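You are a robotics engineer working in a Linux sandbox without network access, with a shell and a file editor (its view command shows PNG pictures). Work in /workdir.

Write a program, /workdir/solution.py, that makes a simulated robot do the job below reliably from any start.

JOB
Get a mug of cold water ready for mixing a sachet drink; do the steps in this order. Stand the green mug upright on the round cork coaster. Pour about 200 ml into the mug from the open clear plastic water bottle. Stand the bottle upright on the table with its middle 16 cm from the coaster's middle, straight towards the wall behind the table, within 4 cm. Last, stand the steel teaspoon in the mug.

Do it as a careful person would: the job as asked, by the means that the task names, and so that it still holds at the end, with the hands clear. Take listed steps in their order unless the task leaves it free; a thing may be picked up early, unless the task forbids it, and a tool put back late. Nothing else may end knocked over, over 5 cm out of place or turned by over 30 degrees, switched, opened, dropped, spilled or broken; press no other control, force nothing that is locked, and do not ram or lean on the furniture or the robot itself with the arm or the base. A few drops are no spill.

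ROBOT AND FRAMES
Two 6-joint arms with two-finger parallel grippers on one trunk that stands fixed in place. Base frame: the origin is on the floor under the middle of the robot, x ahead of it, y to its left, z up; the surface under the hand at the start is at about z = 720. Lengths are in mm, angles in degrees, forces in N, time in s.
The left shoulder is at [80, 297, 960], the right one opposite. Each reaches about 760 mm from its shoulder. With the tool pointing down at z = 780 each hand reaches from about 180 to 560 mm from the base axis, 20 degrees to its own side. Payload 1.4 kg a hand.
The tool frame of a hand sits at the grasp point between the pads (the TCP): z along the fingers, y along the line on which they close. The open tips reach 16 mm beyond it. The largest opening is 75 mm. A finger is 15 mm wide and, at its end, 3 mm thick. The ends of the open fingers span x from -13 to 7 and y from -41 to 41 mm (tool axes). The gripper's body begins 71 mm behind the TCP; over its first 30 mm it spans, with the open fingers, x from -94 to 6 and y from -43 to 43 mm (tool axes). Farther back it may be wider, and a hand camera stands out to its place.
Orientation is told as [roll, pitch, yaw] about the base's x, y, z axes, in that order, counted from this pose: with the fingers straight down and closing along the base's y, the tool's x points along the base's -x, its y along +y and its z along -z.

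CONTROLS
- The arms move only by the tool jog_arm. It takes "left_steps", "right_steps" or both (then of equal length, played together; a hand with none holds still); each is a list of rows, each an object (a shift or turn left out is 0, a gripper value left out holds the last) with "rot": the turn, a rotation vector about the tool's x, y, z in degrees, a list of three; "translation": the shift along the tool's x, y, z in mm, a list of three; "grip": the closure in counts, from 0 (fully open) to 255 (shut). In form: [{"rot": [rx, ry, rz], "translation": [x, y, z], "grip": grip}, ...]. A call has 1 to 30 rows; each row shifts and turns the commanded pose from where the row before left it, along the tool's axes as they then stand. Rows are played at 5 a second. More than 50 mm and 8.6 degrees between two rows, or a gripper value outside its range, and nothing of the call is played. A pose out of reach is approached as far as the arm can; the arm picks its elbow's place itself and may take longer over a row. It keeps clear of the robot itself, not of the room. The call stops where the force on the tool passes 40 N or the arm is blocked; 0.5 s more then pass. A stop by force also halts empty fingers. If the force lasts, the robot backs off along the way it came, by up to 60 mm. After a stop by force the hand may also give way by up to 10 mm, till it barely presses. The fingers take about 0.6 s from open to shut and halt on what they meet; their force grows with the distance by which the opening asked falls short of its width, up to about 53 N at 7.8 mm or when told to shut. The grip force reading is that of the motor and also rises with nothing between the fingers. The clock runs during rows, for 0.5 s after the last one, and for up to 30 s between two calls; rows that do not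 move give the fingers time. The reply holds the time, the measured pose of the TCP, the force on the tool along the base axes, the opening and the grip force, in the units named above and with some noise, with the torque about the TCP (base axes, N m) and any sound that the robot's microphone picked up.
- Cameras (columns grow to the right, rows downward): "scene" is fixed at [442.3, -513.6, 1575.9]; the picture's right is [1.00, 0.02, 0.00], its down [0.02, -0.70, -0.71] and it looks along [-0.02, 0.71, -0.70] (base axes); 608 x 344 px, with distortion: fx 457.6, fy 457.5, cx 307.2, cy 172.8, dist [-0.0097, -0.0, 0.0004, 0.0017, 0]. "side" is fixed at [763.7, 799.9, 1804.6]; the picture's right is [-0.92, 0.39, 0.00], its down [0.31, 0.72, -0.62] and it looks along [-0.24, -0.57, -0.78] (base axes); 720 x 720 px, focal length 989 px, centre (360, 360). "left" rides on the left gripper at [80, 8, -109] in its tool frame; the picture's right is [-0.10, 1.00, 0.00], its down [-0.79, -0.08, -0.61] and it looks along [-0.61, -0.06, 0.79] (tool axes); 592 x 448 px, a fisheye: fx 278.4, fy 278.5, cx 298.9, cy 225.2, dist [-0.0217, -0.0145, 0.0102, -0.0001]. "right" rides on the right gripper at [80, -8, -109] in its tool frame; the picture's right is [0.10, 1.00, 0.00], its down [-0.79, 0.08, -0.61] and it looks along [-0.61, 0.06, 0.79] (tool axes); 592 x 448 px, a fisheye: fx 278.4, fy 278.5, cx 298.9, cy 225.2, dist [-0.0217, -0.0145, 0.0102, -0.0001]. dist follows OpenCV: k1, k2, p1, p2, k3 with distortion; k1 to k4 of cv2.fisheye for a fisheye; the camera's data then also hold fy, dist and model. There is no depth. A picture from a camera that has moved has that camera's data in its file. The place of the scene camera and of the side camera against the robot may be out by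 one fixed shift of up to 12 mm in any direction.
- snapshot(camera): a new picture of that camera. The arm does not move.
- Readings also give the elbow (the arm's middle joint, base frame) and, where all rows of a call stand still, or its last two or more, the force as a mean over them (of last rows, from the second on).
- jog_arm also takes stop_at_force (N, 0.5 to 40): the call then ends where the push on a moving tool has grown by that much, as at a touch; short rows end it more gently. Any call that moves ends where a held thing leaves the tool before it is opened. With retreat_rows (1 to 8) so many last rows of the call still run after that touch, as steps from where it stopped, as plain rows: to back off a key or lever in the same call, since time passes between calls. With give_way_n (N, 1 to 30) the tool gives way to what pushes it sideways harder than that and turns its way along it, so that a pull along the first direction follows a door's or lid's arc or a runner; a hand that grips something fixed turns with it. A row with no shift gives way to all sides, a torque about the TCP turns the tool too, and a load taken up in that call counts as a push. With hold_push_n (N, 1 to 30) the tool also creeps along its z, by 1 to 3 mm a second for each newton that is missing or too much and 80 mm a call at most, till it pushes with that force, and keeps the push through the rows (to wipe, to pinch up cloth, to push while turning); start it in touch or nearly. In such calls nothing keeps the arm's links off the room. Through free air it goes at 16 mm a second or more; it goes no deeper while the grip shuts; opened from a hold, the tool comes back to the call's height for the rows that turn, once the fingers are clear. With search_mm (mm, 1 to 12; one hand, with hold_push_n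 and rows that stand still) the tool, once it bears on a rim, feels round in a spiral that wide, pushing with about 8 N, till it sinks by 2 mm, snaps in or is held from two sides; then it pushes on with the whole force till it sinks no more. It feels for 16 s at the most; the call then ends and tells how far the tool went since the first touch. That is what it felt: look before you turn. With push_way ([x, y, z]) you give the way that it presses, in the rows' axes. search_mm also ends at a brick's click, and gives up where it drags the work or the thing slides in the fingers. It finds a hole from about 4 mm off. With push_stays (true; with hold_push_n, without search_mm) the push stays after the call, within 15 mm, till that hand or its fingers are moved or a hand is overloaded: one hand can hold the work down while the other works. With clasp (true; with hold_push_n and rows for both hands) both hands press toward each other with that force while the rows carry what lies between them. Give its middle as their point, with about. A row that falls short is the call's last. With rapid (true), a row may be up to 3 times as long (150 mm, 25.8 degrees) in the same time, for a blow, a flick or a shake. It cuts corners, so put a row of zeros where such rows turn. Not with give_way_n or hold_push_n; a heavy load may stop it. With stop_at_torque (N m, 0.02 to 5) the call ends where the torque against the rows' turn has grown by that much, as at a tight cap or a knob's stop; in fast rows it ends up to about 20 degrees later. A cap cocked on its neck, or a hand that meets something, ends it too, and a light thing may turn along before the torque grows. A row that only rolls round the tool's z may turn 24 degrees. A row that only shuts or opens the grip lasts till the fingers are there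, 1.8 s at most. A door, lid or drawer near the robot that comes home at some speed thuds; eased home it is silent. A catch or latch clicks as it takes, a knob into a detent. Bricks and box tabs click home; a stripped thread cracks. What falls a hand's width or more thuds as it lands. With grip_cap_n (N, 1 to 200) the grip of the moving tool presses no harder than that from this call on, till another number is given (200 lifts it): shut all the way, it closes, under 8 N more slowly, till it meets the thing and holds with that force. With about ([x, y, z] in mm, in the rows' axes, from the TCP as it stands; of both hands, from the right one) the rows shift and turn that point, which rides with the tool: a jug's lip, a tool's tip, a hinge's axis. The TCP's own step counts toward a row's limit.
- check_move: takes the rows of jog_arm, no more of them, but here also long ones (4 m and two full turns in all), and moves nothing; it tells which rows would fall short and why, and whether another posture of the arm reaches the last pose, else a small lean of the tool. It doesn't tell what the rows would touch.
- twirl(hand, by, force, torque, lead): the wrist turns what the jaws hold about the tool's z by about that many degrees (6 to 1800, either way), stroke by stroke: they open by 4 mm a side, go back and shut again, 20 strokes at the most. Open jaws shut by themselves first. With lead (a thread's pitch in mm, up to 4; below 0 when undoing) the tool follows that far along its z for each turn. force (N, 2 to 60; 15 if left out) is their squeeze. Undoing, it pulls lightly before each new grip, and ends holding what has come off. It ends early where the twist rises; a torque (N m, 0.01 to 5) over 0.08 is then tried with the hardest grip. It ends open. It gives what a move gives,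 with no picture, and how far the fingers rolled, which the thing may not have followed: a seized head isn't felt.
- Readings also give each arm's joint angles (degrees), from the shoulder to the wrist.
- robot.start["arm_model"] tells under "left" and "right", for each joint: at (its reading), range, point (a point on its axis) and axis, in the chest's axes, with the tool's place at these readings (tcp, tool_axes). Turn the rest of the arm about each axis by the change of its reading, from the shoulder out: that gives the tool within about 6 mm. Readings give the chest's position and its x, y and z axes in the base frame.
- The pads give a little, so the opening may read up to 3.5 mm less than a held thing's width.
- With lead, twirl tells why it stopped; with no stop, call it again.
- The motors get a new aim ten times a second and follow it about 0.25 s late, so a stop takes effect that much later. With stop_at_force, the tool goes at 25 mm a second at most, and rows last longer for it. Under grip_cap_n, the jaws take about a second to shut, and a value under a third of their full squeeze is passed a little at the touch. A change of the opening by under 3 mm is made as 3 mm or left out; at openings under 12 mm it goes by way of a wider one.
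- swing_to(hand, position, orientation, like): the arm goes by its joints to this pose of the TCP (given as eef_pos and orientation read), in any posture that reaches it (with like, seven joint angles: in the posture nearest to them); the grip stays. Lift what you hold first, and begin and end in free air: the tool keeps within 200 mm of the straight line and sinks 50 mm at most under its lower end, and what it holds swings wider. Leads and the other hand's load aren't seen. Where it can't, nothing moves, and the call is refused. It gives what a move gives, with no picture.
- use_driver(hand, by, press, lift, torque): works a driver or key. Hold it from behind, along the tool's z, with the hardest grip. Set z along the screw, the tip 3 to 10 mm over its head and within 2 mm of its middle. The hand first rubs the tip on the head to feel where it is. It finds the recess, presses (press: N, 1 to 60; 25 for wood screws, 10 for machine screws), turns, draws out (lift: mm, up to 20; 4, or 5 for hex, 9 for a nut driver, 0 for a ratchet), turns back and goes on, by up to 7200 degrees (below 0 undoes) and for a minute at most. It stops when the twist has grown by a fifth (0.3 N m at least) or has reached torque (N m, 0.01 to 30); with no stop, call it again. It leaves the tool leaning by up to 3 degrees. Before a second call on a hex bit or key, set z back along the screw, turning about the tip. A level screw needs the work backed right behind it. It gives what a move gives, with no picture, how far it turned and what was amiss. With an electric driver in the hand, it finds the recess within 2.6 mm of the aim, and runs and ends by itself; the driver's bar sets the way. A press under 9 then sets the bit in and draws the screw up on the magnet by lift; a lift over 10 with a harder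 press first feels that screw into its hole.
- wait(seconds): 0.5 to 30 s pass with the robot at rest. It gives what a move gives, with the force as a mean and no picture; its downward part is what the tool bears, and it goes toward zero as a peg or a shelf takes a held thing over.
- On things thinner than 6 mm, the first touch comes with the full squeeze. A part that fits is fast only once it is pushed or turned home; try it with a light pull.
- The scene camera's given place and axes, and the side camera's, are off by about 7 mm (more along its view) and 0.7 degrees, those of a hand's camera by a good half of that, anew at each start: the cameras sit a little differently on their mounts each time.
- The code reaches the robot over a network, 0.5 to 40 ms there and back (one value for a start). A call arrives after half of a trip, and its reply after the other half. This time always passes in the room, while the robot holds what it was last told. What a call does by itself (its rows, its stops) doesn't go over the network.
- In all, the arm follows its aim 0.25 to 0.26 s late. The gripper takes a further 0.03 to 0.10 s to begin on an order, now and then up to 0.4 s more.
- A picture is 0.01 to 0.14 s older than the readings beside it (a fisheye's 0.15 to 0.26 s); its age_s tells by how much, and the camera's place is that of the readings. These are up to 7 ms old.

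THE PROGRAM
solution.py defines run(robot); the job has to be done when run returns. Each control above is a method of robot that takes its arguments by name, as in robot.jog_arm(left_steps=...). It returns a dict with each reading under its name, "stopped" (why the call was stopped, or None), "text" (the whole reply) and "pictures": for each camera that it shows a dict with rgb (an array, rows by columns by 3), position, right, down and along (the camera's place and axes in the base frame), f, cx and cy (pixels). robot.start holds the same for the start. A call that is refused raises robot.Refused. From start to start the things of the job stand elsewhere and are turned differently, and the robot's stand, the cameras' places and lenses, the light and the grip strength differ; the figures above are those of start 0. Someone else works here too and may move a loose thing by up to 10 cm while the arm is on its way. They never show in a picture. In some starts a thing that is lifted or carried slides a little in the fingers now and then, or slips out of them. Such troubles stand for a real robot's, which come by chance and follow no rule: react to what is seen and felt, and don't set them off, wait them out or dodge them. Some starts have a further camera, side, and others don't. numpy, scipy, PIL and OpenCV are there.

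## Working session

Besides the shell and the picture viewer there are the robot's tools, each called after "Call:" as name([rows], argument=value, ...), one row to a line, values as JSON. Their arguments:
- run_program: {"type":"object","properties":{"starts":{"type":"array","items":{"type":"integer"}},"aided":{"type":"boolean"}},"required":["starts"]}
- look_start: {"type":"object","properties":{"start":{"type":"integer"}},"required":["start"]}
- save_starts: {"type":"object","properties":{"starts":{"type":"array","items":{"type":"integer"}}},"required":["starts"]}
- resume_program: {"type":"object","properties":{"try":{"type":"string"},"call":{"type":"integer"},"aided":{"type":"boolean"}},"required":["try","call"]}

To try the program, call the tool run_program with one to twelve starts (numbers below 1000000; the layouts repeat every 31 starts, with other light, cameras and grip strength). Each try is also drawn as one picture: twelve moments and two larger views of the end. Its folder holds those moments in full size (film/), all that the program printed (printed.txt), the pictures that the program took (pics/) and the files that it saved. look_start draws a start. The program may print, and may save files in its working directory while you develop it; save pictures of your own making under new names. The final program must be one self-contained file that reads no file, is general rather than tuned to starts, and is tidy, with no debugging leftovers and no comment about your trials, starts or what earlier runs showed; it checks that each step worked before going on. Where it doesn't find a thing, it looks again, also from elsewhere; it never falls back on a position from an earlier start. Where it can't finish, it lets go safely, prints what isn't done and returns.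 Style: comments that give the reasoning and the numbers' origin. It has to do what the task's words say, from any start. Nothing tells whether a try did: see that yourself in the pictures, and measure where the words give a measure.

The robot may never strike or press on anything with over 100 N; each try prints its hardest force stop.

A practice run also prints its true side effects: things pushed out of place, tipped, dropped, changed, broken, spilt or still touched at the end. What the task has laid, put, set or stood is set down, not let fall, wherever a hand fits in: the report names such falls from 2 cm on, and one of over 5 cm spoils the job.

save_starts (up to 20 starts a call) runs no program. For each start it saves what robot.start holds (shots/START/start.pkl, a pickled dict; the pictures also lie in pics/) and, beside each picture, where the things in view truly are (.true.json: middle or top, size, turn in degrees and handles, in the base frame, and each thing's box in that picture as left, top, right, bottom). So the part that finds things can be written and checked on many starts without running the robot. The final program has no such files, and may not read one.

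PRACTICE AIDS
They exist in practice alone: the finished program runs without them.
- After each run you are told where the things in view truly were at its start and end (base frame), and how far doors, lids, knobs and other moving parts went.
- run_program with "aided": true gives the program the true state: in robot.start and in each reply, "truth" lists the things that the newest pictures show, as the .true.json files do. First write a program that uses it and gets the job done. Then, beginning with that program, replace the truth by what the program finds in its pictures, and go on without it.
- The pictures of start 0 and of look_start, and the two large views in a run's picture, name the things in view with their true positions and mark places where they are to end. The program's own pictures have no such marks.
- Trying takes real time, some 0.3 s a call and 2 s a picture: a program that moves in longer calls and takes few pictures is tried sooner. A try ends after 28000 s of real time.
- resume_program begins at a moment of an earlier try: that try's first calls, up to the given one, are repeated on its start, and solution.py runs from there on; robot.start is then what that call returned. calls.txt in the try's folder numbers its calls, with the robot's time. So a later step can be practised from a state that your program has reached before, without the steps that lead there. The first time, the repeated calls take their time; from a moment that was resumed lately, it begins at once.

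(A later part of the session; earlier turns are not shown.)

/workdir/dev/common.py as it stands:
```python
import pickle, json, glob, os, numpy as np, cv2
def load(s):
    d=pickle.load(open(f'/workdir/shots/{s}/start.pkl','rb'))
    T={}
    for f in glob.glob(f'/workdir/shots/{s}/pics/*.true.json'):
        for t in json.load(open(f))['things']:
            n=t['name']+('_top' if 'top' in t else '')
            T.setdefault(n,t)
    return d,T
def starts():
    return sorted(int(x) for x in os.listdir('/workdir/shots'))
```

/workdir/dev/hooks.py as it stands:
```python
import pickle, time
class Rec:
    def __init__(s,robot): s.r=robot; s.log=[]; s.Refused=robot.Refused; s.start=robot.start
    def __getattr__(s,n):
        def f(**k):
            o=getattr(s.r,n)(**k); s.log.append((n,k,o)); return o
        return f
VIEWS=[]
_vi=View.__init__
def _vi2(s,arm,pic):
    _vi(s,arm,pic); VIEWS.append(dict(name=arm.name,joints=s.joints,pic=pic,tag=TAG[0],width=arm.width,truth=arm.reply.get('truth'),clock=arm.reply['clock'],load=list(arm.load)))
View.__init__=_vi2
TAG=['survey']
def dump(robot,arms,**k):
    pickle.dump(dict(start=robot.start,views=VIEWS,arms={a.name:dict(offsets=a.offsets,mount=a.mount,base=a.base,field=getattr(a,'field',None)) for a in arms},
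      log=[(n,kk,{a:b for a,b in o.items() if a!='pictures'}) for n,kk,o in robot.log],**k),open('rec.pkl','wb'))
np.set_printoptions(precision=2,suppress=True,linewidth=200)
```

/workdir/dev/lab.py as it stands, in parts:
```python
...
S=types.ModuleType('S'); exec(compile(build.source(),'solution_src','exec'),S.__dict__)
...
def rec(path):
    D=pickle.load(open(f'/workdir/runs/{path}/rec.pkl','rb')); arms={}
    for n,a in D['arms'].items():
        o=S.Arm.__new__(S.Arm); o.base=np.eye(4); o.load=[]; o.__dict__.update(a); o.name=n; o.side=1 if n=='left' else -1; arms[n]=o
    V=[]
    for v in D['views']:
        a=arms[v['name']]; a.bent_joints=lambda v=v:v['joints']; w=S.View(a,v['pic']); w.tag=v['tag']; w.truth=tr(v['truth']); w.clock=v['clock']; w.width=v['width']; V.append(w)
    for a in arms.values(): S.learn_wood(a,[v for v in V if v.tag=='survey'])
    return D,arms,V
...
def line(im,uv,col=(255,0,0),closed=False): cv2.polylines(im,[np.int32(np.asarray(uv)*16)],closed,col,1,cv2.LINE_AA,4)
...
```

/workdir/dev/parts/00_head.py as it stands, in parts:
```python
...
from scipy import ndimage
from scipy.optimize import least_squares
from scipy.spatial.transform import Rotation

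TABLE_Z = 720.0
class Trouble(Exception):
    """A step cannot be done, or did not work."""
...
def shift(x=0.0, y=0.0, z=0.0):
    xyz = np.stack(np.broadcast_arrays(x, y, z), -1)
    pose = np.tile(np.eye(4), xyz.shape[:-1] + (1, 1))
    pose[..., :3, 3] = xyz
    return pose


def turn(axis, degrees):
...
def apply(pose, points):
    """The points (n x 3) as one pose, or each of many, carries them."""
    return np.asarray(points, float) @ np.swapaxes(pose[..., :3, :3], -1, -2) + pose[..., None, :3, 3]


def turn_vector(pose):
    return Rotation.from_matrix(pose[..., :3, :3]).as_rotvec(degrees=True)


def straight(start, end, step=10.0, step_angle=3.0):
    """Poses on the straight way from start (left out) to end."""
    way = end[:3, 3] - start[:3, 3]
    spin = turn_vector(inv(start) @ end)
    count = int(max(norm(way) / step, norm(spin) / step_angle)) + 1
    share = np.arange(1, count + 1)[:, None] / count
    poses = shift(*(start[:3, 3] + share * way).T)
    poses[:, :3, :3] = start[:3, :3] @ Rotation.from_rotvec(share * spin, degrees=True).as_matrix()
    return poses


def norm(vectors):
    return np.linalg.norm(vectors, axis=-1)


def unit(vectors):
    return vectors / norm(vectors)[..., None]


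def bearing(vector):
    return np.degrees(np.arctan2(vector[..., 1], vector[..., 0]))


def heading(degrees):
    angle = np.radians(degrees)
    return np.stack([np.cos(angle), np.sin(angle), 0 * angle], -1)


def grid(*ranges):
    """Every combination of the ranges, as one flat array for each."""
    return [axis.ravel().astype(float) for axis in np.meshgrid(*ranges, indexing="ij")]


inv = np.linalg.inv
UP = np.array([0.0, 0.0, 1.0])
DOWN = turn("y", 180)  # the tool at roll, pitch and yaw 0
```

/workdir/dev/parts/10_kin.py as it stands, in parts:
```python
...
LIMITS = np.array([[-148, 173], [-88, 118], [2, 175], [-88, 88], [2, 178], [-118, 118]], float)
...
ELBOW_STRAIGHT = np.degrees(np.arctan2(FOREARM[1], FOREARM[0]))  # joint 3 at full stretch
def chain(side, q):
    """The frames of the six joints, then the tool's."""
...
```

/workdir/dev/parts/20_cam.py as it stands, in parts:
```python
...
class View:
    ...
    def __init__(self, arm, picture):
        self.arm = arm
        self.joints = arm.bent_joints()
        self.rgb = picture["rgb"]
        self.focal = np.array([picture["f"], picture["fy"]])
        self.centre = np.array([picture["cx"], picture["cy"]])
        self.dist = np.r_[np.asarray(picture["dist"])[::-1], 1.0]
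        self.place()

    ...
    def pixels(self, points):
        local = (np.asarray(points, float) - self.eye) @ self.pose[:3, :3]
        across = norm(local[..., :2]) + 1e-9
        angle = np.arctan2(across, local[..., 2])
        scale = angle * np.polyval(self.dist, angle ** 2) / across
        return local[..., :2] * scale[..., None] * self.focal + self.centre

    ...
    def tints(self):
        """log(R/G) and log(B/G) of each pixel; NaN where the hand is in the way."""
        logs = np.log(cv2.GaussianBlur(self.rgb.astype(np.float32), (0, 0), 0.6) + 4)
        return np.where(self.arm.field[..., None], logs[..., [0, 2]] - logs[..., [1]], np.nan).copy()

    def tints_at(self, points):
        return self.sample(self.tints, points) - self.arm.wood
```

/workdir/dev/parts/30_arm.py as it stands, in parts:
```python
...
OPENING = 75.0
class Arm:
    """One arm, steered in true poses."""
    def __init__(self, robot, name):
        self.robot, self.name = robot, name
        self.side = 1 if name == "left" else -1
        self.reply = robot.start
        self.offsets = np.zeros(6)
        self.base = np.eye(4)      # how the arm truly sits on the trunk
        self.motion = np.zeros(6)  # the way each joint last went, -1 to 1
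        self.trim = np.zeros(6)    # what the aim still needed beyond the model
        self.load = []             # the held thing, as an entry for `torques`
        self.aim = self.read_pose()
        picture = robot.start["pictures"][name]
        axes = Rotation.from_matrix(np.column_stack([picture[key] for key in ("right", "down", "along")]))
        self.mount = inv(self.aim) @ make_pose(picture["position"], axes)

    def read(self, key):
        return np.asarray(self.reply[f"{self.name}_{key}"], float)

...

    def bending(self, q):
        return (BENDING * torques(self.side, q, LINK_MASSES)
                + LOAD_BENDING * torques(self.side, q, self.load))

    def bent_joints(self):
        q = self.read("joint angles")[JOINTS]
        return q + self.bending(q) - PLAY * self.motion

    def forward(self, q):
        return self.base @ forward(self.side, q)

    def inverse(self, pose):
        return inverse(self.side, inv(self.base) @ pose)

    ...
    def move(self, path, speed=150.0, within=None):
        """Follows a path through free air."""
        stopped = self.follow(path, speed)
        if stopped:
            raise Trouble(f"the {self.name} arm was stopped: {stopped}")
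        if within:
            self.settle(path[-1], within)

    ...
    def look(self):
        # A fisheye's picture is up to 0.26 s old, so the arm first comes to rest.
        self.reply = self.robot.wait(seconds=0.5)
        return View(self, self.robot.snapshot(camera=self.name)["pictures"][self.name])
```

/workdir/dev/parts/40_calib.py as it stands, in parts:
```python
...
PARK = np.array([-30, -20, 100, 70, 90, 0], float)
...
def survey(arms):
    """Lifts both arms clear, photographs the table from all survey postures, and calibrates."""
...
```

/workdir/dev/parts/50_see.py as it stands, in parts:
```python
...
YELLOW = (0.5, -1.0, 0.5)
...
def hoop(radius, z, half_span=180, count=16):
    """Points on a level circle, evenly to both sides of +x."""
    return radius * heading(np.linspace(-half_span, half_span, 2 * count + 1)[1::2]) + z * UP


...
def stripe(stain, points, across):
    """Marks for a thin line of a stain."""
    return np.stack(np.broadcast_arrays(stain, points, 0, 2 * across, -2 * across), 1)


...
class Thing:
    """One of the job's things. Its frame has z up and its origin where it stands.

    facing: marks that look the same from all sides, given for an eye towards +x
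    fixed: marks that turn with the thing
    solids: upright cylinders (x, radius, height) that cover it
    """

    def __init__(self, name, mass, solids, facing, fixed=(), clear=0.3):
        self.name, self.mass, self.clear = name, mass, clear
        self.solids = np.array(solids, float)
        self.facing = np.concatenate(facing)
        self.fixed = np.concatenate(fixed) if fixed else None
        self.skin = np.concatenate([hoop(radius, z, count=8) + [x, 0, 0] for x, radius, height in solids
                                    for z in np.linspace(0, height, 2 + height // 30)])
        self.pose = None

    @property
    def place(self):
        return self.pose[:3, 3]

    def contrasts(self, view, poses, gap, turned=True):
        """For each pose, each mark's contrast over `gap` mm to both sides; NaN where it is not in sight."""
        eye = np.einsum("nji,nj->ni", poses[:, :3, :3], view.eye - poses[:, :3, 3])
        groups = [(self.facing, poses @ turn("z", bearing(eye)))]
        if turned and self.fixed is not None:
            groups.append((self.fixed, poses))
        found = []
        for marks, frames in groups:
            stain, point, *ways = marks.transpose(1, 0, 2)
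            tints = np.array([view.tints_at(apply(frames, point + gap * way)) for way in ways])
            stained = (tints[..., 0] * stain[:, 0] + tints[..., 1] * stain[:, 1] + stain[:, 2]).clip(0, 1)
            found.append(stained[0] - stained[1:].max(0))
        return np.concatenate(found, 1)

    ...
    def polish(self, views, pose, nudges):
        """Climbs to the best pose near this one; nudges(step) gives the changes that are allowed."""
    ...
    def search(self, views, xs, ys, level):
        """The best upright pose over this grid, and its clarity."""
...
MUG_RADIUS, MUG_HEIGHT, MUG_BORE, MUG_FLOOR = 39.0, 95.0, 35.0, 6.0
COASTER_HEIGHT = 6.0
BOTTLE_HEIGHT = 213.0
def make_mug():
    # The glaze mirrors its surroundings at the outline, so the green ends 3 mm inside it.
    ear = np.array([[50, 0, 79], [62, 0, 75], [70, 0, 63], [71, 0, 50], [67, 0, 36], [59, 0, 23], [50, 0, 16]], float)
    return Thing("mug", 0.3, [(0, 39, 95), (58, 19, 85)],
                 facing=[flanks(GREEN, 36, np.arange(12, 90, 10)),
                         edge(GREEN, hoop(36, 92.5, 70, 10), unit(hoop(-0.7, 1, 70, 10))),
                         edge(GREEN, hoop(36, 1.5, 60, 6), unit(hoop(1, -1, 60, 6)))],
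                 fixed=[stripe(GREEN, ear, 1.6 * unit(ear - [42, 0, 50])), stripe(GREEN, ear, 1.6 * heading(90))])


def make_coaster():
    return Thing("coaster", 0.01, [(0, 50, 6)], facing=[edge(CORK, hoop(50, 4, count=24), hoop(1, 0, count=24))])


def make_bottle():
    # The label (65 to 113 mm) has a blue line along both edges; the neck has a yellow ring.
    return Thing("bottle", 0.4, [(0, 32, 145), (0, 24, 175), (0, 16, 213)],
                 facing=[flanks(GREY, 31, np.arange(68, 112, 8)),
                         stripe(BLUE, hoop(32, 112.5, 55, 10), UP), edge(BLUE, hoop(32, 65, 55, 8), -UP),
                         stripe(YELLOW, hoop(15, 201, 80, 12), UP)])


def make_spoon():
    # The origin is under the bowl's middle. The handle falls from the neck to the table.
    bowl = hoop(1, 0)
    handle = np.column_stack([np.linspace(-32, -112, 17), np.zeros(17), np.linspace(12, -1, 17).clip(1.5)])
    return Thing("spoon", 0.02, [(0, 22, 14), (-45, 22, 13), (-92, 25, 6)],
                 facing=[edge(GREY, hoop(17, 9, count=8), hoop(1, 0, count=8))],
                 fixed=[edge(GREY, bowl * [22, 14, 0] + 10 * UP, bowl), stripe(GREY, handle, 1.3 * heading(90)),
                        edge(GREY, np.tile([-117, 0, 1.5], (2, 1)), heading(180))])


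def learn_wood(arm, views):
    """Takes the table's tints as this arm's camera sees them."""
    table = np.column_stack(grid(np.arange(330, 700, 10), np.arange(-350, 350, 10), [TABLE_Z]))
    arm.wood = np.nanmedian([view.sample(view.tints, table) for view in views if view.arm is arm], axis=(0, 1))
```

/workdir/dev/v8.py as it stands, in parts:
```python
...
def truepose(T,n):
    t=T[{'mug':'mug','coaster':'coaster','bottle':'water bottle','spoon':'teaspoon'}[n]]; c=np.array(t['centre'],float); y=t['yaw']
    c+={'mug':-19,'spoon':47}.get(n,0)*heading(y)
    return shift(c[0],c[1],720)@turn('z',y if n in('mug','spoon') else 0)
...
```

View /workdir/dev/o.png

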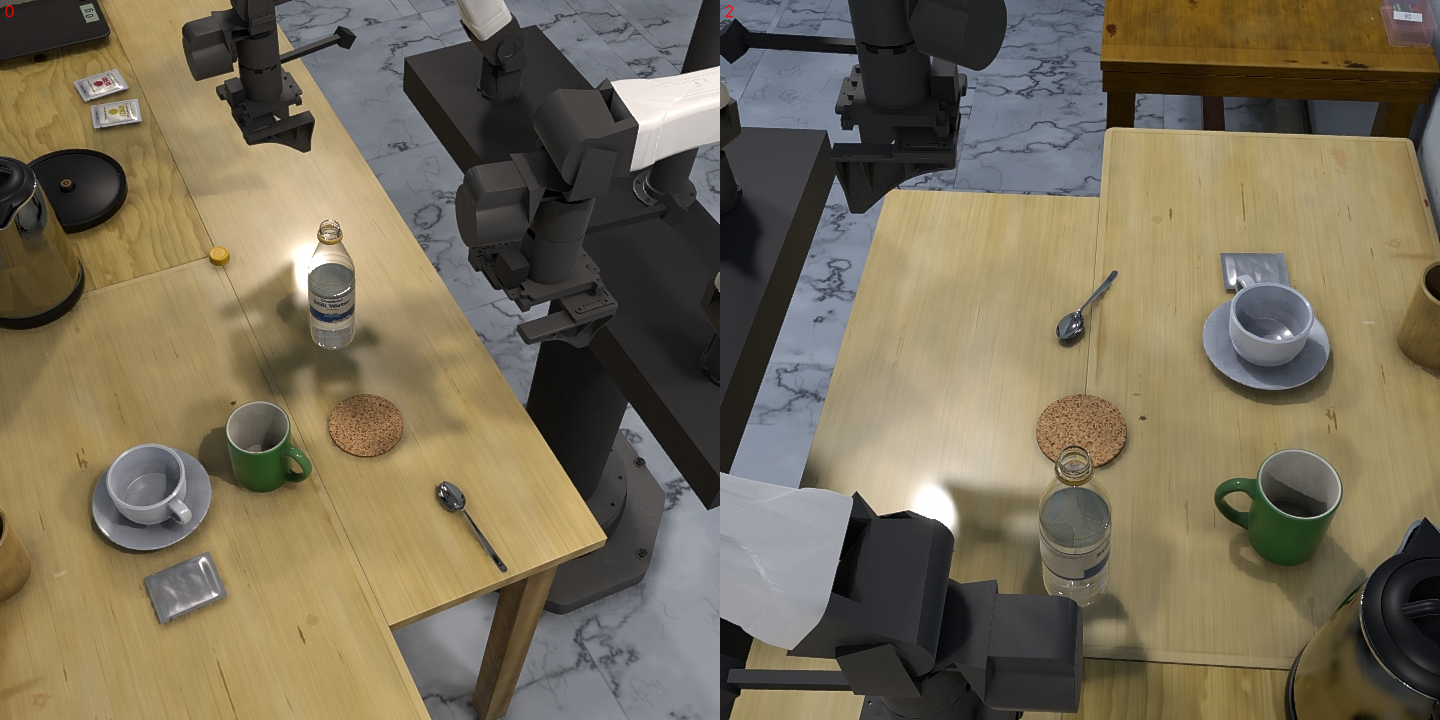

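```bash
cd /workdir/dev; python - <<'EOF'
from common import *
for s,pts in ((0,[(405,60),(530,27),(590,330)]),(2,[(107,128),(20,300)])):
    d,T=load(s); p=d['pictures']['side']
    for u,v in pts:
        r=np.array(p['along'])+np.array(p['right'])*(u-p['cx'])/p['f']+np.array(p['down'])*(v-p['cy'])/p['f']
        o=np.array(p['position']); print(s,(o+r*(893-o[2])/r[2]).round())
EOF
cat > parts/60_plan.py <<'EOF'

# ------------------------------------------------------------------------ planning
# The arm is covered with balls (x, y, z, radius) and the room with upright cylinders
# (x, y, radius, top). The hand's sizes were measured on pictures of it.

FINGER = [(16, -8, 3), (0, -22, 6), (-25, -42, 14), (-40, -62, 21), (-52, -94, 26)]  # z, back edge, thickness
HAND_BODY = [(x, y, -72, 15) for x in (-79, -44, -9) for y in (-45, 0, 45)] + [
    (-44, 0, -110, 32), (-44, 0, -150, 32), (-44, 0, -190, 36), (10, 0, -119, 10), (35, 0, -119, 10),
    (60, 0, -119, 10), (88, 0, -116, 23)]  # palm, motor, camera stalk, camera
LINK_BALLS = {2: [(0, 0, 0, 50), (80, 0, 50, 45), (160, 0, 60, 42), (245, 0, 60, 45)],
              4: [(0, 0, 0, 42), (70, 0, 0, 46)]}  # by the joint's index
SHELF = (-1860, 0, 2000, 895)  # the slab under the shoulders ends at x = 140
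SAFE = 25.0                    # more room than this is worth nothing


def hand_balls(width):
    fingers = [(x, side * (width / 2 + y), z, 0) for z, back, thickness in FINGER
               for x in np.linspace(back, 7, 2 + (7 - back) // 35) for y in (0, thickness) for side in (-1, 1)]
    return np.array(fingers + HAND_BODY, float)


def cover(arm, q, width, held=()):
    """The centres and radii of the balls that cover an arm in postures q, with the points that it holds."""
    frames = chain(arm.side, q)
    tool_balls = np.vstack([hand_balls(width), np.pad(np.reshape(held, (-1, 3)), ((0, 0), (0, 1)))])
    groups = [(frames[i], np.array(balls, float)) for i, balls in LINK_BALLS.items()] + [(frames[-1], tool_balls)]
    return (np.concatenate([apply(arm.base @ frame, balls[:, :3]) for frame, balls in groups], -2),
            np.concatenate([balls[:, 3] for _, balls in groups]))


def solids_of(thing, pose=None):
    pose = thing.pose if pose is None else pose
    x, radius, height = thing.solids.T
    return np.column_stack([apply(pose, np.outer(x, [1, 0, 0]))[:, :2], radius, pose[2, 3] + height])


def slack(arm, q):
    """How many degrees the postures are from a joint's limit or a stretched elbow; below 0 if out of reach."""
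    readings = q - arm.offsets
    to_limit = np.minimum(readings - LIMITS[:, 0], LIMITS[:, 1] - readings).min(-1)
    return np.nan_to_num(np.minimum(to_limit - 3, q[..., 2] - ELBOW_STRAIGHT - 12), nan=-99)


def room(arm, q, solids, width, held=(), table=True):
    """The least distance of the arm and what it holds from the table, the solids and the other arm."""
    result = np.full(q.shape[:-1], -99.0)
    usable = slack(arm, q) > 0
    centres, radii = cover(arm, q[usable], width, held)
    gaps = centres[..., 2] - TABLE_Z if table else np.full(centres.shape[:-1], 1e3)
    for x, y, radius, top in [*solids, SHELF]:
        beside, above = np.hypot(centres[..., 0] - x, centres[..., 1] - y) - radius, centres[..., 2] - top
        outside = np.hypot(beside.clip(0), above.clip(0))
        gaps = np.minimum(gaps, np.where(outside > 0, outside, np.maximum(beside, above)))
    gaps -= radii
    others, other_radii = cover(arm.other, arm.other.joints, OPENING, arm.other.held_points())
    # Between the arms, the balls are taken 20 mm larger, so that a few of them suffice.
    for centre, radius in zip(others[::5], other_radii[::5]):
        gaps[:, ::3] = np.minimum(gaps[:, ::3], norm(centres[:, ::3] - centre) - radii[::3] - radius - 40)
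    result[usable] = gaps.min(-1)
    return result


def merit(arm, poses, solids, width, held=(), table=True):
    """Rates ways of doing a thing, each a row of poses, by their worst; below 0 is no way."""
    q = arm.inverse(poses)
    space, free = room(arm, q, solids, width, held, table).min(-1), slack(arm, q).min(-1)
    return np.where(space > 5, np.minimum(space, SAFE) + 0.7 * np.minimum(free, 15), -1e3)


def route(arm, goal, solids, start=None, upright=False):
    """Postures that lead clear of everything to the goal pose, or None.

    The plain way turns all joints evenly, or keeps what is held upright. It is lifted
    and bent aside as little as will do; a load is kept low, in case it should slip.
    """
    start = arm.pose if start is None else start
    if upright:
        plain = straight(start, goal, count=24)
    else:
        plain = arm.forward(np.linspace(arm.inverse(start), arm.inverse(goal), 25)[1:])
    plain = np.concatenate([[start] * 8, plain, [goal] * 8])
    rise = np.r_[np.arange(8) / 7, np.ones(24), np.arange(8)[::-1] / 8]
    bow = np.r_[np.zeros(8), np.sin(np.linspace(0, np.pi, 25)[1:]).clip(0) ** 0.8, np.zeros(8)]
    x, y, z = grid([0, -60, -130, -200, 60], [0, -70, 70, -150, 150], [0, 25, 70, 130, 220])
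    costs = 0.05 * np.hypot(x, y) + (0.3 if upright else 0.05) * z
    best_cost, best = np.inf, None
    for batch in np.array_split(np.argsort(costs), 12):
        if costs[batch[0]] > best_cost:
            break
        q = arm.inverse(shift(np.outer(x[batch], bow), np.outer(y[batch], bow), np.outer(z[batch], rise)) @ plain)
        space = room(arm, q, solids, arm.width, arm.held_points())
        # Neither end need have more room than it has; in between, a tight spot counts heavily.
        ends = np.minimum(space[:, 0], space[:, -1])
        sound = (space.min(1) > np.minimum(ends - 1, 10)) & (ends > -99) & (abs(np.diff(q, axis=1)).max((1, 2)) < 25)
        total = np.where(sound, costs[batch] + 0.3 * ((1.5 * SAFE - space).clip(0) ** 2).mean(1), np.inf)
        if total.min() < best_cost:
            best_cost, best = total.min(), q[total.argmin()]
    return best
EOF
python - <<'EOF'
p='/workdir/dev/parts/00_head.py'; s=open(p).read()
s=s.replace('''def straight(start, end, step=10.0, step_angle=3.0):
    """Poses on the straight way from start (left out) to end."""''','''def straight(start, end, count=None):
    """Poses on the straight way from start (left out) to end; without a count, 10 mm or 3 degrees apart."""''')
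s=s.replace("count = int(max(norm(way) / step, norm(spin) / step_angle)) + 1","count = count or int(max(norm(way) / 10, norm(spin) / 3)) + 1")
open(p,'w').write(s)
p='/workdir/dev/parts/30_arm.py'; s=open(p).read()
s=s.replace("""        self.load = []             # the held thing, as an entry for `torques`
""","""        self.held = None           # the thing in the fingers
        self.in_hand = np.eye(4)   # its pose in the tool's frame
        self.borne = 0.0           # the share of its weight that the arm bears
""")
s=s.replace("""    def bending(self, q):""","""    @property
    def load(self):
        if self.held is None:
            return []
        return [(self.borne * self.held.mass, 6, apply(self.in_hand, [self.held.middle])[0])]

    def held_points(self):
        return () if self.held is None else apply(self.in_hand, self.held.skin)

    def bending(self, q):""")
open(p,'w').write(s)
p='/workdir/dev/parts/50_see.py'; s=open(p).read()
s=s.replace("        self.pose = None\n","        self.middle = [0, 0, 0.4 * self.solids[0, 2]]\n        self.pose = None\n")
open(p,'w').write(s)
p='/workdir/dev/lab.py'; s=open(p).read()
s=s.replace("o.load=[];","o.held=None;")
open(p,'w').write(s)
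EOF
cat > f1.py <<'EOF'
from lab import *
from common import load
from v8 import truepose
import time
class FArm(S.Arm):
    def __init__(s,side):
        s.side=side; s.name='left' if side>0 else 'right'; s.offsets=np.zeros(6); s.base=np.eye(4); s.held=None; s.q=PARK.copy(); s.w=75.; s.in_hand=np.eye(4); s.borne=0
        s.mount=shift(80,8*side,-109)@turn('y',-37.6)@turn('z',90)
    joints=property(lambda s:s.q); width=property(lambda s:s.w)
def world(k):
    d,T=load(k); L,R=FArm(1),FArm(-1); L.other,R.other=R,L
    th=dict(mug=make_mug(),coaster=make_coaster(),bottle=make_bottle(),spoon=make_spoon())
    for n,t in th.items(): t.pose=truepose(T,n)
    return (L,R),th,T
def hand(az,pitch): return turn('z',az)@turn('y',-pitch)@DOWN
if __name__=='__main__':
  AZ=np.arange(-120,121,10.)
  for k in range(31):
    try: arms,th,T=world(k)
    except KeyError as e: print(k,'missing',e); continue
    mug,coaster,bottle,spoon=th.values(); out=f'{k:2d} m{mug.place[:2].round()} c{coaster.place[:2]} b{bottle.place[:2]}'
    rest=np.vstack([solids_of(t) for t in (coaster,bottle,spoon)])
    def ms(pose): s=solids_of(mug,pose); s[0,3]-=35; return s
    for a in arms:
        best=(-1e3,)
        for pitch in (20,35,50,62):
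            for side in (-1,1):
                def G(c): return shift(*c)@turn('z',AZ)@shift(0,37*side,95-8)@hand(0,pitch)
                up=shift(z=np.array([0,45.]))
                m1=merit(a,up@G(mug.place)[:,None],np.vstack([rest,ms(mug.pose)]),30)
                m2=merit(a,up@G(coaster.place+6*UP)[:,None],rest,30)
                best=max(best,(min(m1.max(),m2.max())-pitch*.05,pitch,side,AZ[m1.argmax()],AZ[m2.argmax()]))
        out+=f' | {a.name[0]} '+(' '.join(f'{x:.0f}' for x in best) if best[0]>0 else '-')
    out+=' || '
    mp=coaster.pose@shift(z=6)@turn('z',180)
    rest=np.vstack([solids_of(coaster),solids_of(spoon),solids_of(mug,mp)])
    for a in arms:
        g=shift(-4,0,105)@hand(0,75)
        def G(c): return (shift(*c)@turn('z',AZ))[:,None]@shift(np.array([0,-40,-75,0]),0,np.array([0,0,0,25]))@g
        m1=merit(a,G(bottle.place),rest,75); m3=merit(a,G(coaster.place+[160,0,0]),rest,75)
        th_=np.array([0,20,40,55,70,80,95.]); late=(75-th_).clip(0)
        psi,sig=grid(np.arange(-180,180,15),np.arange(-90,91,15))
        B=(mp[None]@turn('z',psi-180))[:,None]@shift(-12-1.1*late,0,95+20+1.8*late)@turn('y',th_)@shift(-13,0,-213)@turn('z',sig)[:,None]
        m2=merit(a,B@g,rest,64,apply(inv(g),bottle.skin))
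        out+=f' | {a.name[0]} '+' '.join(f'{m.max():.0f}({(m>0).sum()})' if m.max()>0 else '-' for m in (m1,m2,m3))+f' psi {psi[m2.argmax()]:.0f} sig {sig[m2.argmax()]:.0f}'
    print(out)
EOF
time python f1.py
```

```text
0 [ 184. -377.  893.]
0 [ -37. -378.  893.]
0 [208. 205. 893.]
2 [187. 400. 893.]
2 [167. 116. 893.]
 0 m[614. 131.] c[465. 122.] b[446. -44.] | l 21 62 1 -70 -100 | r 21 62 -1 10 -20 ||  | l 35(9) 21(33) 36(8) psi -105 sig 45 | r 36(12) 21(22) 36(5) psi 90 sig -45
 1 m[556. 126.] c[386.  32.] b[377. -98.] | l 21 62 1 -80 -110 | r 21 62 1 30 -30 ||  | l - 21(28) 36(8) psi -120 sig 45 | r 36(4) 21(40) 36(9) psi 105 sig -45
 2 m[712. -21.] c[499.  93.] b[504. -83.] | l 12 62 1 -10 -100 | r 17 62 -1 30 -30 ||  | l 36(8) 21(30) 36(8) psi 60 sig -45 | r 36(14) 21(23) 36(5) psi 90 sig -45
 3 m[657.  -9.] c[470.  67.] b[ 489. -123.] | l 21 62 1 -50 -100 | r 21 62 1 10 -20 ||  | l 36(8) 21(43) 34(8) psi -105 sig 45 | r 36(12) 21(30) 36(6) psi 120 sig -45
 4 m[ 635. -224.] c[499. -59.] b[ 495. -281.] | l - | r 21 62 1 -30 -40 ||  | l 36(4) 21(28) 36(5) psi -120 sig 45 | r 36(9) 21(34) 36(7) psi 90 sig -45
 5 m[ 641. -133.] c[464. -83.] b[ 504. -232.] | l 14 62 1 -20 -100 | r 21 62 1 -30 -40 ||  | l 36(4) 21(21) 36(6) psi -75 sig 45 | r 36(9) 21(45) 36(8) psi -60 sig 45
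 6 m[591. -38.] c[422. -83.] b[ 462. -308.] | l 21 62 1 30 -110 | r 21 62 1 90 -40 ||  | l 36(3) 21(29) 36(7) psi -135 sig 45 | r 36(7) 21(30) 36(9) psi 90 sig -45
 7 m[567. 265.] c[423. 259.] b[436. 110.] | l 21 62 1 -10 -80 | r - ||  | l 34(4) 21(31) 34(9) psi -75 sig 45 | r 36(14) 21(12) - psi 135 sig -45
 8 m[545. -94.] c[394. -90.] b[ 383. -228.] | l 21 62 1 20 -120 | r 21 62 1 10 -40 ||  | l 22(2) 21(31) 36(8) psi -105 sig 45 | r 32(3) 21(24) 36(9) psi 105 sig -45
 9 m[563.  68.] c[417. 222.] b[377. -35.] | l 21 62 1 -50 -80 | r 21 62 1 10 20 ||  | l 32(3) 21(24) 31(9) psi 60 sig -45 | r 36(4) 21(15) 36(5) psi 135 sig -45
10 m[591. -56.] c[410.  -3.] b[ 394. -115.] | l 21 62 1 -50 -110 | r 21 62 -1 70 -30 ||  | l 16(1) 21(28) 36(8) psi -120 sig 45 | r 36(4) 21(39) 36(8) psi 90 sig -45
11 m[561. -19.] c[432.  29.] b[ 412. -121.] | l 21 62 -1 -30 -110 | r 21 62 1 -20 -30 ||  | l 32(4) 21(23) 36(8) psi 45 sig -45 | r 35(6) 21(36) 36(8) psi 105 sig -45
12 m[ 691. -190.] c[470. -86.] b[ 456. -352.] | l - | r 21 62 1 -10 -40 ||  | l - 21(17) 34(6) psi -90 sig 45 | r 36(8) 21(46) 36(8) psi -30 sig 45
13 m[709. -11.] c[543.  59.] b[580. -94.] | l 19 62 1 -10 -90 | r 15 62 1 20 -10 ||  | l 36(7) 21(33) 34(4) psi -90 sig 45 | r 36(14) 21(22) 31(3) psi -45 sig 45
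14 m[628. -36.] c[352.  50.] b[ 388. -136.] | l 21 62 -1 -80 -110 | r 21 62 -1 -20 -20 ||  | l 32(5) 21(21) 36(9) psi -120 sig 45 | r 34(3) 21(35) 36(8) psi 120 sig -45
15 m[619. 175.] c[444. 215.] b[457.  68.] | l 21 62 1 -60 -80 | r - ||  | l 36(5) 21(29) 36(9) psi 60 sig -45 | r 36(14) 21(14) 30(3) psi -30 sig 45
16 m[669.  16.] c[523.  69.] b[492. -39.] | l 21 62 1 -40 -90 | r 21 62 -1 30 -30 ||  | l 36(8) 21(37) 36(6) psi -105 sig 45 | r 36(14) 21(23) 34(4) psi 75 sig -45
17 m[ 660. -202.] c[445. -86.] b[ 434. -341.] | l - | r 21 62 1 -40 -40 ||  | l 36(4) 21(30) 36(7) psi -135 sig 45 | r 35(7) 21(44) 36(8) psi 105 sig -45
18 m[704.   2.] c[449.  71.] b[461. -55.] | l 21 62 1 -20 -100 | r 21 62 1 50 -20 ||  | l 36(6) 21(35) 25(8) psi 30 sig -45 | r 36(11) 21(31) 36(7) psi -30 sig 45
19 m[542. -21.] c[419.  62.] b[ 401. -112.] | l 21 62 1 -40 -110 | r 21 62 1 0 -20 ||  | l 32(5) 21(36) 36(9) psi -105 sig 45 | r 36(5) 21(33) 36(7) psi -45 sig 45
20 m[528. 120.] c[397.   2.] b[ 382. -141.] | l 21 62 1 50 -110 | r 21 62 1 80 -30 ||  | l 19(2) 21(42) 36(8) psi -120 sig 45 | r 33(3) 21(42) 36(8) psi 105 sig -45
21 m[713. -37.] c[ 471. -143.] b[ 471. -244.] | l - | r 21 62 1 30 -50 ||  | l 22(2) 21(14) 36(5) psi 30 sig -45 | r 36(6) 21(36) 36(9) psi 90 sig -45
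22 m[491. -86.] c[349.  -7.] b[ 350. -217.] | l 21 62 -1 -30 -120 | r 21 62 1 20 -30 ||  | l 33(4) 21(29) 36(9) psi -105 sig 45 | r 32(2) 21(25) 36(9) psi 120 sig -45
23 m[628.  23.] c[419. -71.] b[ 432. -215.] | l 21 62 1 -60 -110 | r 21 62 1 0 -40 ||  | l 36(5) 21(24) 36(7) psi -105 sig 45 | r 36(7) 21(35) 36(9) psi -45 sig 45
24 m[662. -25.] c[439.  19.] b[ 419. -213.] | l 21 62 -1 -60 -110 | r 21 62 1 0 -30 ||  | l 36(7) 21(25) 36(8) psi 30 sig -45 | r 34(7) 21(33) 36(8) psi 120 sig -45
25 m[590. 307.] c[421. 275.] b[443.  50.] | l 21 62 1 -10 -70 | r - ||  | l 34(7) 21(21) 33(9) psi 75 sig -45 | r 36(14) 21(9) - psi 135 sig -45
26 m[612. 231.] c[446. 130.] b[470. -72.] | l 21 62 1 -60 -100 | r - ||  | l 36(9) 21(29) 36(9) psi 60 sig -45 | r 36(11) 21(22) 36(6) psi -45 sig 45
27 m[420.  19.] c[297. 132.] b[322. -65.] | l 21 62 1 -110 -100 | r 21 62 -1 80 30 ||  | l 27(2) 13(3) 35(6) psi -60 sig 0 | r 34(3) 21(26) 36(9) psi 105 sig -45
28 m[581. 108.] c[418. 138.] b[422. -37.] | l 21 62 -1 -90 -90 | r 21 62 1 30 0 ||  | l 27(6) 21(31) 36(9) psi -60 sig 0 | r 36(8) 21(25) 36(7) psi 90 sig -45
29 m[704. -66.] c[462. -10.] b[ 488. -122.] | l - | r 21 62 1 60 -30 ||  | l 36(5) 21(23) 36(8) psi -75 sig 45 | r 36(10) 21(34) 36(7) psi -30 sig 45
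30 m[604.  37.] c[424. 195.] b[417.   8.] | l 21 62 1 -30 -90 | r 21 62 1 70 10 ||  | l 19(2) 21(27) 34(9) psi 60 sig -45 | r 36(8) 21(18) 36(5) psi -30 sig 45
real	0m7.531s
user	0m7.269s
sys	0m0.385s
```

```bash
cd /workdir/dev; python - <<'EOF'
p='parts/60_plan.py'; s=open(p).read()
s=s.replace("SHELF = (-1860, 0, 2000, 895)  # the slab under the shoulders ends at x = 140","SHELF = (-9810, 0, 10000, 895)  # the slab under the shoulders ends at x = 190")
s=s.replace("SAFE = 25.0                    #","SAFE = 25.0                     #")
s=s.replace("np.pad(np.reshape(held, (-1, 3)), ((0, 0), (0, 1)))])","np.reshape(held, (-1, 4))])")
s=s.replace("with the points that it holds","and of those that it holds")
a=s.index("    others, other_radii ="); b=s.index("    result[usable]")
s=s[:a]+'''    others, other_radii = cover(arm.other, arm.other.joints, arm.other.width, arm.other.held_balls())
    between = (cdist(centres.reshape(-1, 3), others) - other_radii).min(1).reshape(gaps.shape)
    gaps = np.minimum(gaps, between - 15) - radii  # the arms' errors add up, hence 15 mm more
'''+s[b:]
s=s.replace("    gaps -= radii\n","").replace("arm.held_points()","arm.held_balls()")
open(p,'w').write(s)
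p='parts/00_head.py'; s=open(p).read()
s=s.replace("from scipy.optimize import least_squares\n","from scipy.spatial.distance import cdist\n")
open(p,'w').write(s)
p='parts/30_arm.py'; s=open(p).read()
s=s.replace("""    def held_points(self):
        return () if self.held is None else apply(self.in_hand, self.held.skin)
""","""    def held_balls(self):
        return () if self.held is None else self.held.balls_at(self.in_hand)
""")
open(p,'w').write(s)
p='parts/50_see.py'; s=open(p).read()
a=s.index("        self.skin ="); b=s.index("        self.middle")
s=s[:a]+"        self.balls = np.vstack([balls, np.pad(np.concatenate(corners), ((0, 0), (0, 1)))])\n"+s[b:]
s=s.replace("def __init__(self, name, mass, solids, facing, fixed=(), clear=0.3):","def __init__(self, name, mass, solids, balls, corners, facing, fixed=(), clear=0.3):")
s=s.replace("""    solids: upright cylinders (x, radius, height) that cover it
""","""    solids: upright cylinders (x, radius, height) that cover it where it stands
    balls, corners: balls (x, y, z, radius) and points that cover it in a hand
""")
s=s.replace("""    def contrasts(self""","""    def balls_at(self, pose):
        return np.column_stack([apply(pose, self.balls[:, :3]), self.balls[:, 3]])

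    def contrasts(self""")
s=s.replace("""[(0, 39, 95), (58, 19, 85)],
""","""[(0, 39, 95), (58, 19, 85)],
                 [(0, 0, 48, 39), (58, 0, 35, 19), (58, 0, 65, 19)], [hoop(39, 0, count=10), hoop(39, 95, count=10)],
""")
s=s.replace("""[(0, 50, 6)], facing""","""[(0, 50, 6)], [(0, 0, 3, 3)], [hoop(50, 0)],
                 facing""")
s=s.replace("""(0, 16, 213)],
""","""(0, 16, 213)],
                 [(0, 0, z, 32) for z in (32, 55, 80, 105, 128)] + [(0, 0, 155, 24), (0, 0, 178, 16), (0, 0, 199, 16)],
                 [hoop(31, 0, count=10), hoop(13, 213, count=6)],
""")
s=s.replace("""(-92, 25, 6)],
""","""(-92, 25, 6)],
                 [(0, 0, 10, 10), (-40, 0, 10, 4)], [hoop(1, 10, count=8) * [23, 15, 1], [(-117, 0, 1)]],
""")
s=s.replace("""stripe(YELLOW, hoop(15, 201, 80, 12), UP)])""","""stripe(YELLOW, hoop(15, 201, 80, 12), UP)], clear=0.2)""")
open(p,'w').write(s)
p='parts/20_cam.py'; s=open(p).read()
s=s.replace("        self.joints = arm.bent_joints()\n","        self.joints, self.width = arm.bent_joints(), arm.width\n")
a=s.index("        logs = np.log(cv2.Gauss"); b=s.index("    def tints_at")
s=s[:a]+'''        logs = np.log(cv2.GaussianBlur(self.rgb.astype(np.float32), (0, 0), 0.6) + 4)
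        return np.where(self.clear_field()[..., None], logs[..., [0, 2]] - logs[..., [1]], np.nan).copy()

    def clear_field(self):
        """The pixels that are inside the lens's circle and not taken up by the hand."""
        hand = np.zeros(self.rgb.shape[:2], np.uint8)
        fingers = finger_points(self.width)
        palm = np.column_stack(grid([-94, 7], np.linspace(-64, 64, 5), [-57, -120]))
        for part in (fingers[fingers[:, 1] > 0], fingers[fingers[:, 1] < 0], palm):
            cv2.fillConvexPoly(hand, cv2.convexHull(self.pixels(apply(self.tool, part)).astype(np.int32)), 1)
        rows, columns = np.indices(hand.shape)
        lens = np.hypot(columns - self.centre[0], rows - self.centre[1]) < 285
        return lens & ~ndimage.binary_dilation(hand, iterations=4)

'''+s[b:]
open(p,'w').write(s)
p='parts/60_plan.py'; s=open(p).read()
a=s.index("def hand_balls"); b=s.index("def cover")
s=s[:a]+'''def finger_points(width):
    return np.array([(x, side * (max(width, 1) / 2 + y), z) for z, back, thickness in FINGER
                     for x in np.linspace(back, 7, 2 + (7 - back) // 35) for y in (0, thickness) for side in (-1, 1)])


'''+s[b:]
s=s.replace("np.vstack([hand_balls(width), ","np.vstack([np.pad(finger_points(width), ((0, 0), (0, 1))), HAND_BODY, ")
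open(p,'w').write(s)
p='lab.py'; s=open(p).read()
s=s.replace("a.bent_joints=lambda v=v:v['joints'];","a.bent_joints=lambda v=v:v['joints']; a.reply={a.name+'_grip_width':v['width']};")
s=s.replace("w.width=v['width'];","w.extra=v;")
open(p,'w').write(s)
EOF
cat > parts/70_job.py <<'EOF'

# ----------------------------------------------------------------------- handling

HEADINGS = np.arange(-180, 180, 7.5)
CARRY_HEIGHT = 22.0  # clears the spoon and a bottle's cap, and is no great fall


def pitched(degrees):
    """The tool pointing down, then tipped towards +x; its camera is underneath."""
    return turn("y", -degrees) @ DOWN


def all_round(place):
    return shift(*place) @ turn("z", HEADINGS)


class Workplace:
    """The arms and the things, and the moves that all steps are made of."""

    def __init__(self, robot):
        self.arms = left, right = Arm(robot, "left"), Arm(robot, "right")
        left.other, right.other = right, left
        self.things = make_mug(), make_coaster(), make_bottle(), make_spoon()
        self.mug, self.coaster, self.bottle, self.spoon = self.things

    def take_stock(self):
        views = survey(self.arms)
        for arm in self.arms:
            learn_wood(arm, views)
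        for thing in self.things:
            thing.pose, clarity = thing.search(views, np.arange(230, 800, 7), np.arange(-500, 550, 7), TABLE_Z)
            print(thing.name, thing.place, bearing(thing.pose[:3, 0]), clarity)

    def solids(self, *but):
        """What stands about, but for these things and those in a hand."""
        but = [*but, *(arm.held for arm in self.arms)]
        return np.vstack([solids_of(thing) for thing in self.things if thing not in but])

    def way(self, arm, goal):
        return route(arm, goal, self.solids(), upright=arm.held in (self.mug, self.bottle))

    def travel(self, arm, goals, within=1.5):
        """Goes to the first of the goal poses that a way leads to; tells which that was."""
        for index, goal in enumerate(goals[:12]):
            path = self.way(arm, goal)
            if path is not None:
                arm.move(path, 120 if arm.held else 200, within)
                return index
        raise Trouble(f"no clear way for the {self.name_of(arm)}")

    def name_of(self, arm):
        return arm.held.name if arm.held else f"{arm.name} hand"

    def park(self, arm):
        if abs(arm.joints - PARK).max() > 5:
            self.travel(arm, [arm.forward(PARK)], within=None)

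    def spot(self, thing, views, reach=130):
        """Looks for a thing round where it was; tells whether it is there."""
        steps = np.arange(-reach, reach + 1, 5)
        pose, clarity = thing.search(views, thing.place[0] + steps, thing.place[1] + steps, thing.place[2])
        print("spot", thing.name, pose[:3, 3] - thing.place, bearing(pose[:3, 0]), round(clarity, 2))
        if clarity > thing.clear:
            if thing is self.mug:
                pose = shift(*(pose[:3, 3] - thing.place)) @ thing.pose
            thing.pose = pose
        return clarity > thing.clear

    def feel_hold(self, arm, views):
        """Finds how the held thing now lies between the pads."""
        thing = arm.held

        def nudges(step):
            x, z, tip = grid(*[[0, -step, step]] * 3)
            return inv(arm.in_hand) @ shift(x, 0, z) @ turn("y", 0.6 * tip) @ arm.in_hand

        tool = views[0].tool
        pose = thing.polish(views, tool @ arm.in_hand, nudges)
        change = inv(tool) @ pose @ inv(arm.in_hand)
        print("hold", thing.name, change[:3, 3], turn_vector(change), round(thing.clarity(views, pose), 2), arm.width)
        return inv(tool) @ pose

    def pick(self, thing, plan, opening, force, widths):
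        """Takes a thing by the best of plan's (score, arm, grasp pose, pose to come from)."""
        for _ in range(5):
            options = sorted((option for option in plan() if option[0] > 0), key=lambda option: -option[0])
            if not options:
                raise Trouble(f"no way to take hold of the {thing.name}")
            arm = options[0][1]
            options = [option for option in options if option[1] is arm]
            self.park(arm.other)
            _, _, grasp, start = options[self.travel(arm, [option[3] for option in options])]
            print(thing.name, arm.name, options[0][0], arm.inverse(grasp))
            was = thing.pose
            self.spot(thing, [arm.look()])
            if norm(thing.place - was[:3, 3]) > 12:
                continue
            grasp, start = thing.pose @ inv(was) @ [grasp, start]
            if opening < OPENING:
                arm.grip(opening)
            arm.move(arm.line(start, grasp), 60, within=1.0)
            print("at grasp", (inv(grasp) @ arm.pose)[:3, 3], arm.read("contact_force"))
            arm.look()
            arm.grip(0, force)
            print("closed", arm.width, arm.read("finger_force"), (inv(grasp) @ arm.pose)[:3, 3])
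            if widths[0] < arm.width < widths[1]:
                arm.held, arm.in_hand, arm.borne = thing, inv(arm.pose) @ thing.pose, 1.0
                self.feel_hold(arm, [arm.look()])
                arm.move(arm.line(shift(z=CARRY_HEIGHT) @ arm.pose), 40, within=2.0)
                print("lifted", (arm.pose @ arm.in_hand)[:3, 3], arm.trim)
                self.feel_hold(arm, [arm.look()])
                return arm
            arm.grip(opening)
            arm.move(arm.line(start), 60)
            arm.grip(OPENING)
        raise Trouble(f"could not get hold of the {thing.name}")

    def put(self, arm, place, retreat, opening, liking):
        """Stands the held thing on a place, lets go, and backs off by `retreat` (in the tool's frame)."""
        thing = arm.held
        tools = all_round(place) @ inv(arm.in_hand)
        above = shift(z=CARRY_HEIGHT) @ tools
        solids = self.solids()
        scores = np.minimum(merit(arm, np.stack([tools, tools @ retreat], 1), solids, opening),
                            merit(arm, above[:, None], solids, arm.width, arm.held_balls()))
        order = np.argsort(-(scores + liking - 0.03 * norm(turn_vector(inv(arm.pose) @ tools))))
        order = order[scores[order] > 0]
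        goal = all_round(place)[order[self.travel(arm, above[order])]]
        print("above", (arm.pose @ arm.in_hand)[:3, 3], arm.trim, arm.read("contact_force"))
        self.feel_hold(arm, [arm.look()])
        tool = goal @ inv(arm.in_hand)
        arm.move(arm.line(shift(z=8) @ tool), 40, within=1.0)
        print("near", (arm.pose @ arm.in_hand)[:3, 3], arm.trim, arm.read("contact_force"))
        for z in (4, 0, -3, -6):
            arm.move(arm.inverse(shift(z=z) @ tool)[None], 20)
            print("down", z, (arm.pose @ arm.in_hand)[:3, 3], arm.read("contact_force"))
        thing.pose, arm.held, arm.trim = goal, None, 0 * arm.trim
        arm.grip(opening)
        print("open", (arm.pose @ arm.in_hand)[:3, 3], arm.read("contact_force"))
        arm.move(arm.line(tool @ retreat), 60)
        arm.grip(OPENING)
        self.spot(thing, [arm.look()])

    def watch(self, arm, target, side, distances=(260, 310, 360), rises=(50, 58)):
        """Brings a camera to look down on a target, if it can from towards the heading `side`."""
        away, spin, distance, rise = grid(np.arange(-180, 180, 15), [0, -30, 30, -60, 60], distances, rises)
        # The fingers stand in the middle of the picture, so the target is held 22 degrees beside them.
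        poses = (shift(*target) @ turn("z", side + 180 + away) @ turn("y", rise - 90) @ turn("z", spin)
                 @ shift(z=distance) @ pitched(22 - 37.6) @ shift(*-arm.mount[:3, 3]))
        scores = merit(arm, poses[:, None], self.solids(), OPENING) - 0.08 * abs(away) - 0.04 * distance + 30
        order = np.argsort(-scores)
        k = order[self.travel(arm, poses[order[scores[order] > 0]], within=None)]
        print("watch", away[k], spin[k], distance[k], rise[k])


# ------------------------------------------------------------------------ the job

class Job(Workplace):

    def mug_goal(self):
        return self.coaster.place + COASTER_HEIGHT * UP

    def plan_mug(self):
        """The mug is wider than the jaws open, so they pinch its wall, from above."""
        body = solids_of(self.mug)
        body[0, 3] -= 50  # one finger goes inside
        others, lifts = self.solids(self.mug), shift(z=np.array([0.0, 50.0]))
        for arm, pitch, side in itertools.product(self.arms, (25, 38, 50, 62), (-1, 1)):
            depth = 6 + 12 * np.cos(np.radians(pitch)) ** 2
            grip = shift(0, 36 * side, MUG_HEIGHT - depth) @ pitched(pitch)
            picks, puts = (lifts @ (all_round(place) @ grip)[:, None] for place in (self.mug.place, self.mug_goal()))
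            turns = abs((HEADINGS[:, None] - HEADINGS + 180) % 360 - 180)
            then = (merit(arm, puts, others, 40) - 0.04 * turns).max(1)
            scores = np.minimum(merit(arm, picks, np.vstack([others, body]), 40), then) - 0.1 * pitch + 10
            yield from ((score, arm, *poses) for score, poses in zip(scores, picks))

    def place_mug(self):
        arm = self.pick(self.mug, self.plan_mug, 40, 200, (1.5, 20))
        retreat = shift(*(50 * UP @ arm.pose[:3, :3]))
        self.put(arm, self.mug_goal(), retreat, 40, -2 * heading(HEADINGS)[:, 0])

    def bottle_goal(self):
        return self.coaster.place + [160, 0, 0]

    def pouring(self, way, spin, tilt):
        """The bottle's pose as it is tilted towards the heading `way`, turned by `spin` about its axis."""
        early = np.maximum(72 - tilt, 0)
        return (shift(*self.mug.place) @ turn("z", way) @ shift(-12 - 1.2 * early, 0, MUG_HEIGHT + 22 + 1.6 * early)
                @ turn("y", tilt) @ shift(-13, 0, -BOTTLE_HEIGHT) @ turn("z", spin))

    def pouring_merits(self, arm, grip):
        way, spin = grid(np.arange(-180, 180, 15), [-60, -45, -30, 30, 45, 60])
        poses = self.pouring(way[:, None], spin[:, None], np.array([0, 20, 40, 55, 72, 84, 96.0])) @ grip
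        return way, spin, merit(arm, poses, self.solids(self.bottle), 64, self.bottle.balls_at(inv(grip)))

    def plan_bottle(self):
        others, backs = self.solids(self.bottle), shift(np.array([0.0, -40.0, -75.0]))
        grip = shift(-4, 0, 105) @ pitched(75)
        for arm in self.arms:
            picks, puts = (all_round(place)[:, None] @ backs @ grip for place in (self.bottle.place, self.bottle_goal()))
            later = min(merit(arm, puts, others, OPENING).max(), self.pouring_merits(arm, grip)[2].max() + 10)
            scores = merit(arm, picks, others, OPENING)
            scores = np.minimum(scores, later) + 0.1 * scores - 0.01 * norm(arm.inverse(picks[:, 0])[:, 4:] - [90, 0]) - arm.side
            yield from ((score, arm, poses[0], poses[-1]) for score, poses in zip(np.nan_to_num(scores), picks))

    def pour(self):
        arm = self.pick(self.bottle, self.plan_bottle, OPENING, 25, (50, 70))
        grip = inv(arm.in_hand)
        facing = turn("z", -bearing(grip[:3, 2]))
        arm.in_hand, grip = arm.in_hand @ inv(facing), facing @ grip
        way, spin, scores = self.pouring_merits(arm, grip)
        starts = self.pouring(way, spin, 0 * way) @ grip
        order = np.argsort(-(scores - 0.02 * norm(turn_vector(inv(arm.pose) @ starts)) - 0.01 * norm(starts[:, :3, 3] - arm.pose[:3, 3])))
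        k = order[self.travel(arm, starts[order[scores[order] > 0]])]
        print("pour", way[k], spin[k], scores[k])
        self.feel_hold(arm, [arm.look()])

        def tilt(a, b, speed):
            arm.move(arm.inverse(self.pouring(way[k], spin[k], np.linspace(a, b, 2 + int(abs(b - a) / 2))[1:]) @ grip), speed, within=1.5)

        tilt(0, 66, 100)
        self.watch(arm.other, self.mug.place + 80 * UP, way[k])
        TAG[0] = "pour"
        self.feel_hold(arm, [arm.look(), arm.other.look()])
        for a in range(66, 88, 2):
            tilt(a, a + 2, 20)
            arm.other.look()
            arm.reply = arm.robot.wait(seconds=2)
            print(a + 2, np.degrees(np.arccos((arm.pose @ arm.in_hand)[2, 2])), arm.read("mean force"), arm.read("moment"), arm.reply["text"][-100:] if "sound" in arm.reply["text"] else "")
            arm.other.look()
        arm.look()
        tilt(88, 66, 60)
        arm.other.look()
        TAG[0] = "after"
        self.park(arm.other)
        tilt(66, 0, 100)
        self.feel_hold(arm, [arm.look()])
        return arm

    def stand_bottle(self, arm):
        self.put(arm, self.bottle_goal(), shift(*(-75 * unit(arm.pose[:3, 2] * [1, 1, 0]) @ arm.pose[:3, :3])), OPENING, 0)
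EOF
cat hooks.py > x4.py; cat >> x4.py <<'EOF'
def run(robot):
    robot=Rec(robot); job=Job(robot)
    try:
        job.take_stock(); TAG[0]='mug'
        job.place_mug(); TAG[0]='bottle'
        arm=job.pour()
        job.stand_bottle(arm)
        job.park(arm)
    finally: dump(robot,job.arms,things={t.name:t.pose for t in job.things})
EOF
sed -i "s/load=list(arm.load)))/held=arm.held and arm.held.name,in_hand=arm.in_hand,other=(arm.other.held and arm.other.held.name,arm.other.pose@arm.other.in_hand) if hasattr(arm,'other') else None))/" hooks.py x4.py
python build.py x4.py; python -c "import lab"
```

```text
(no output)
```

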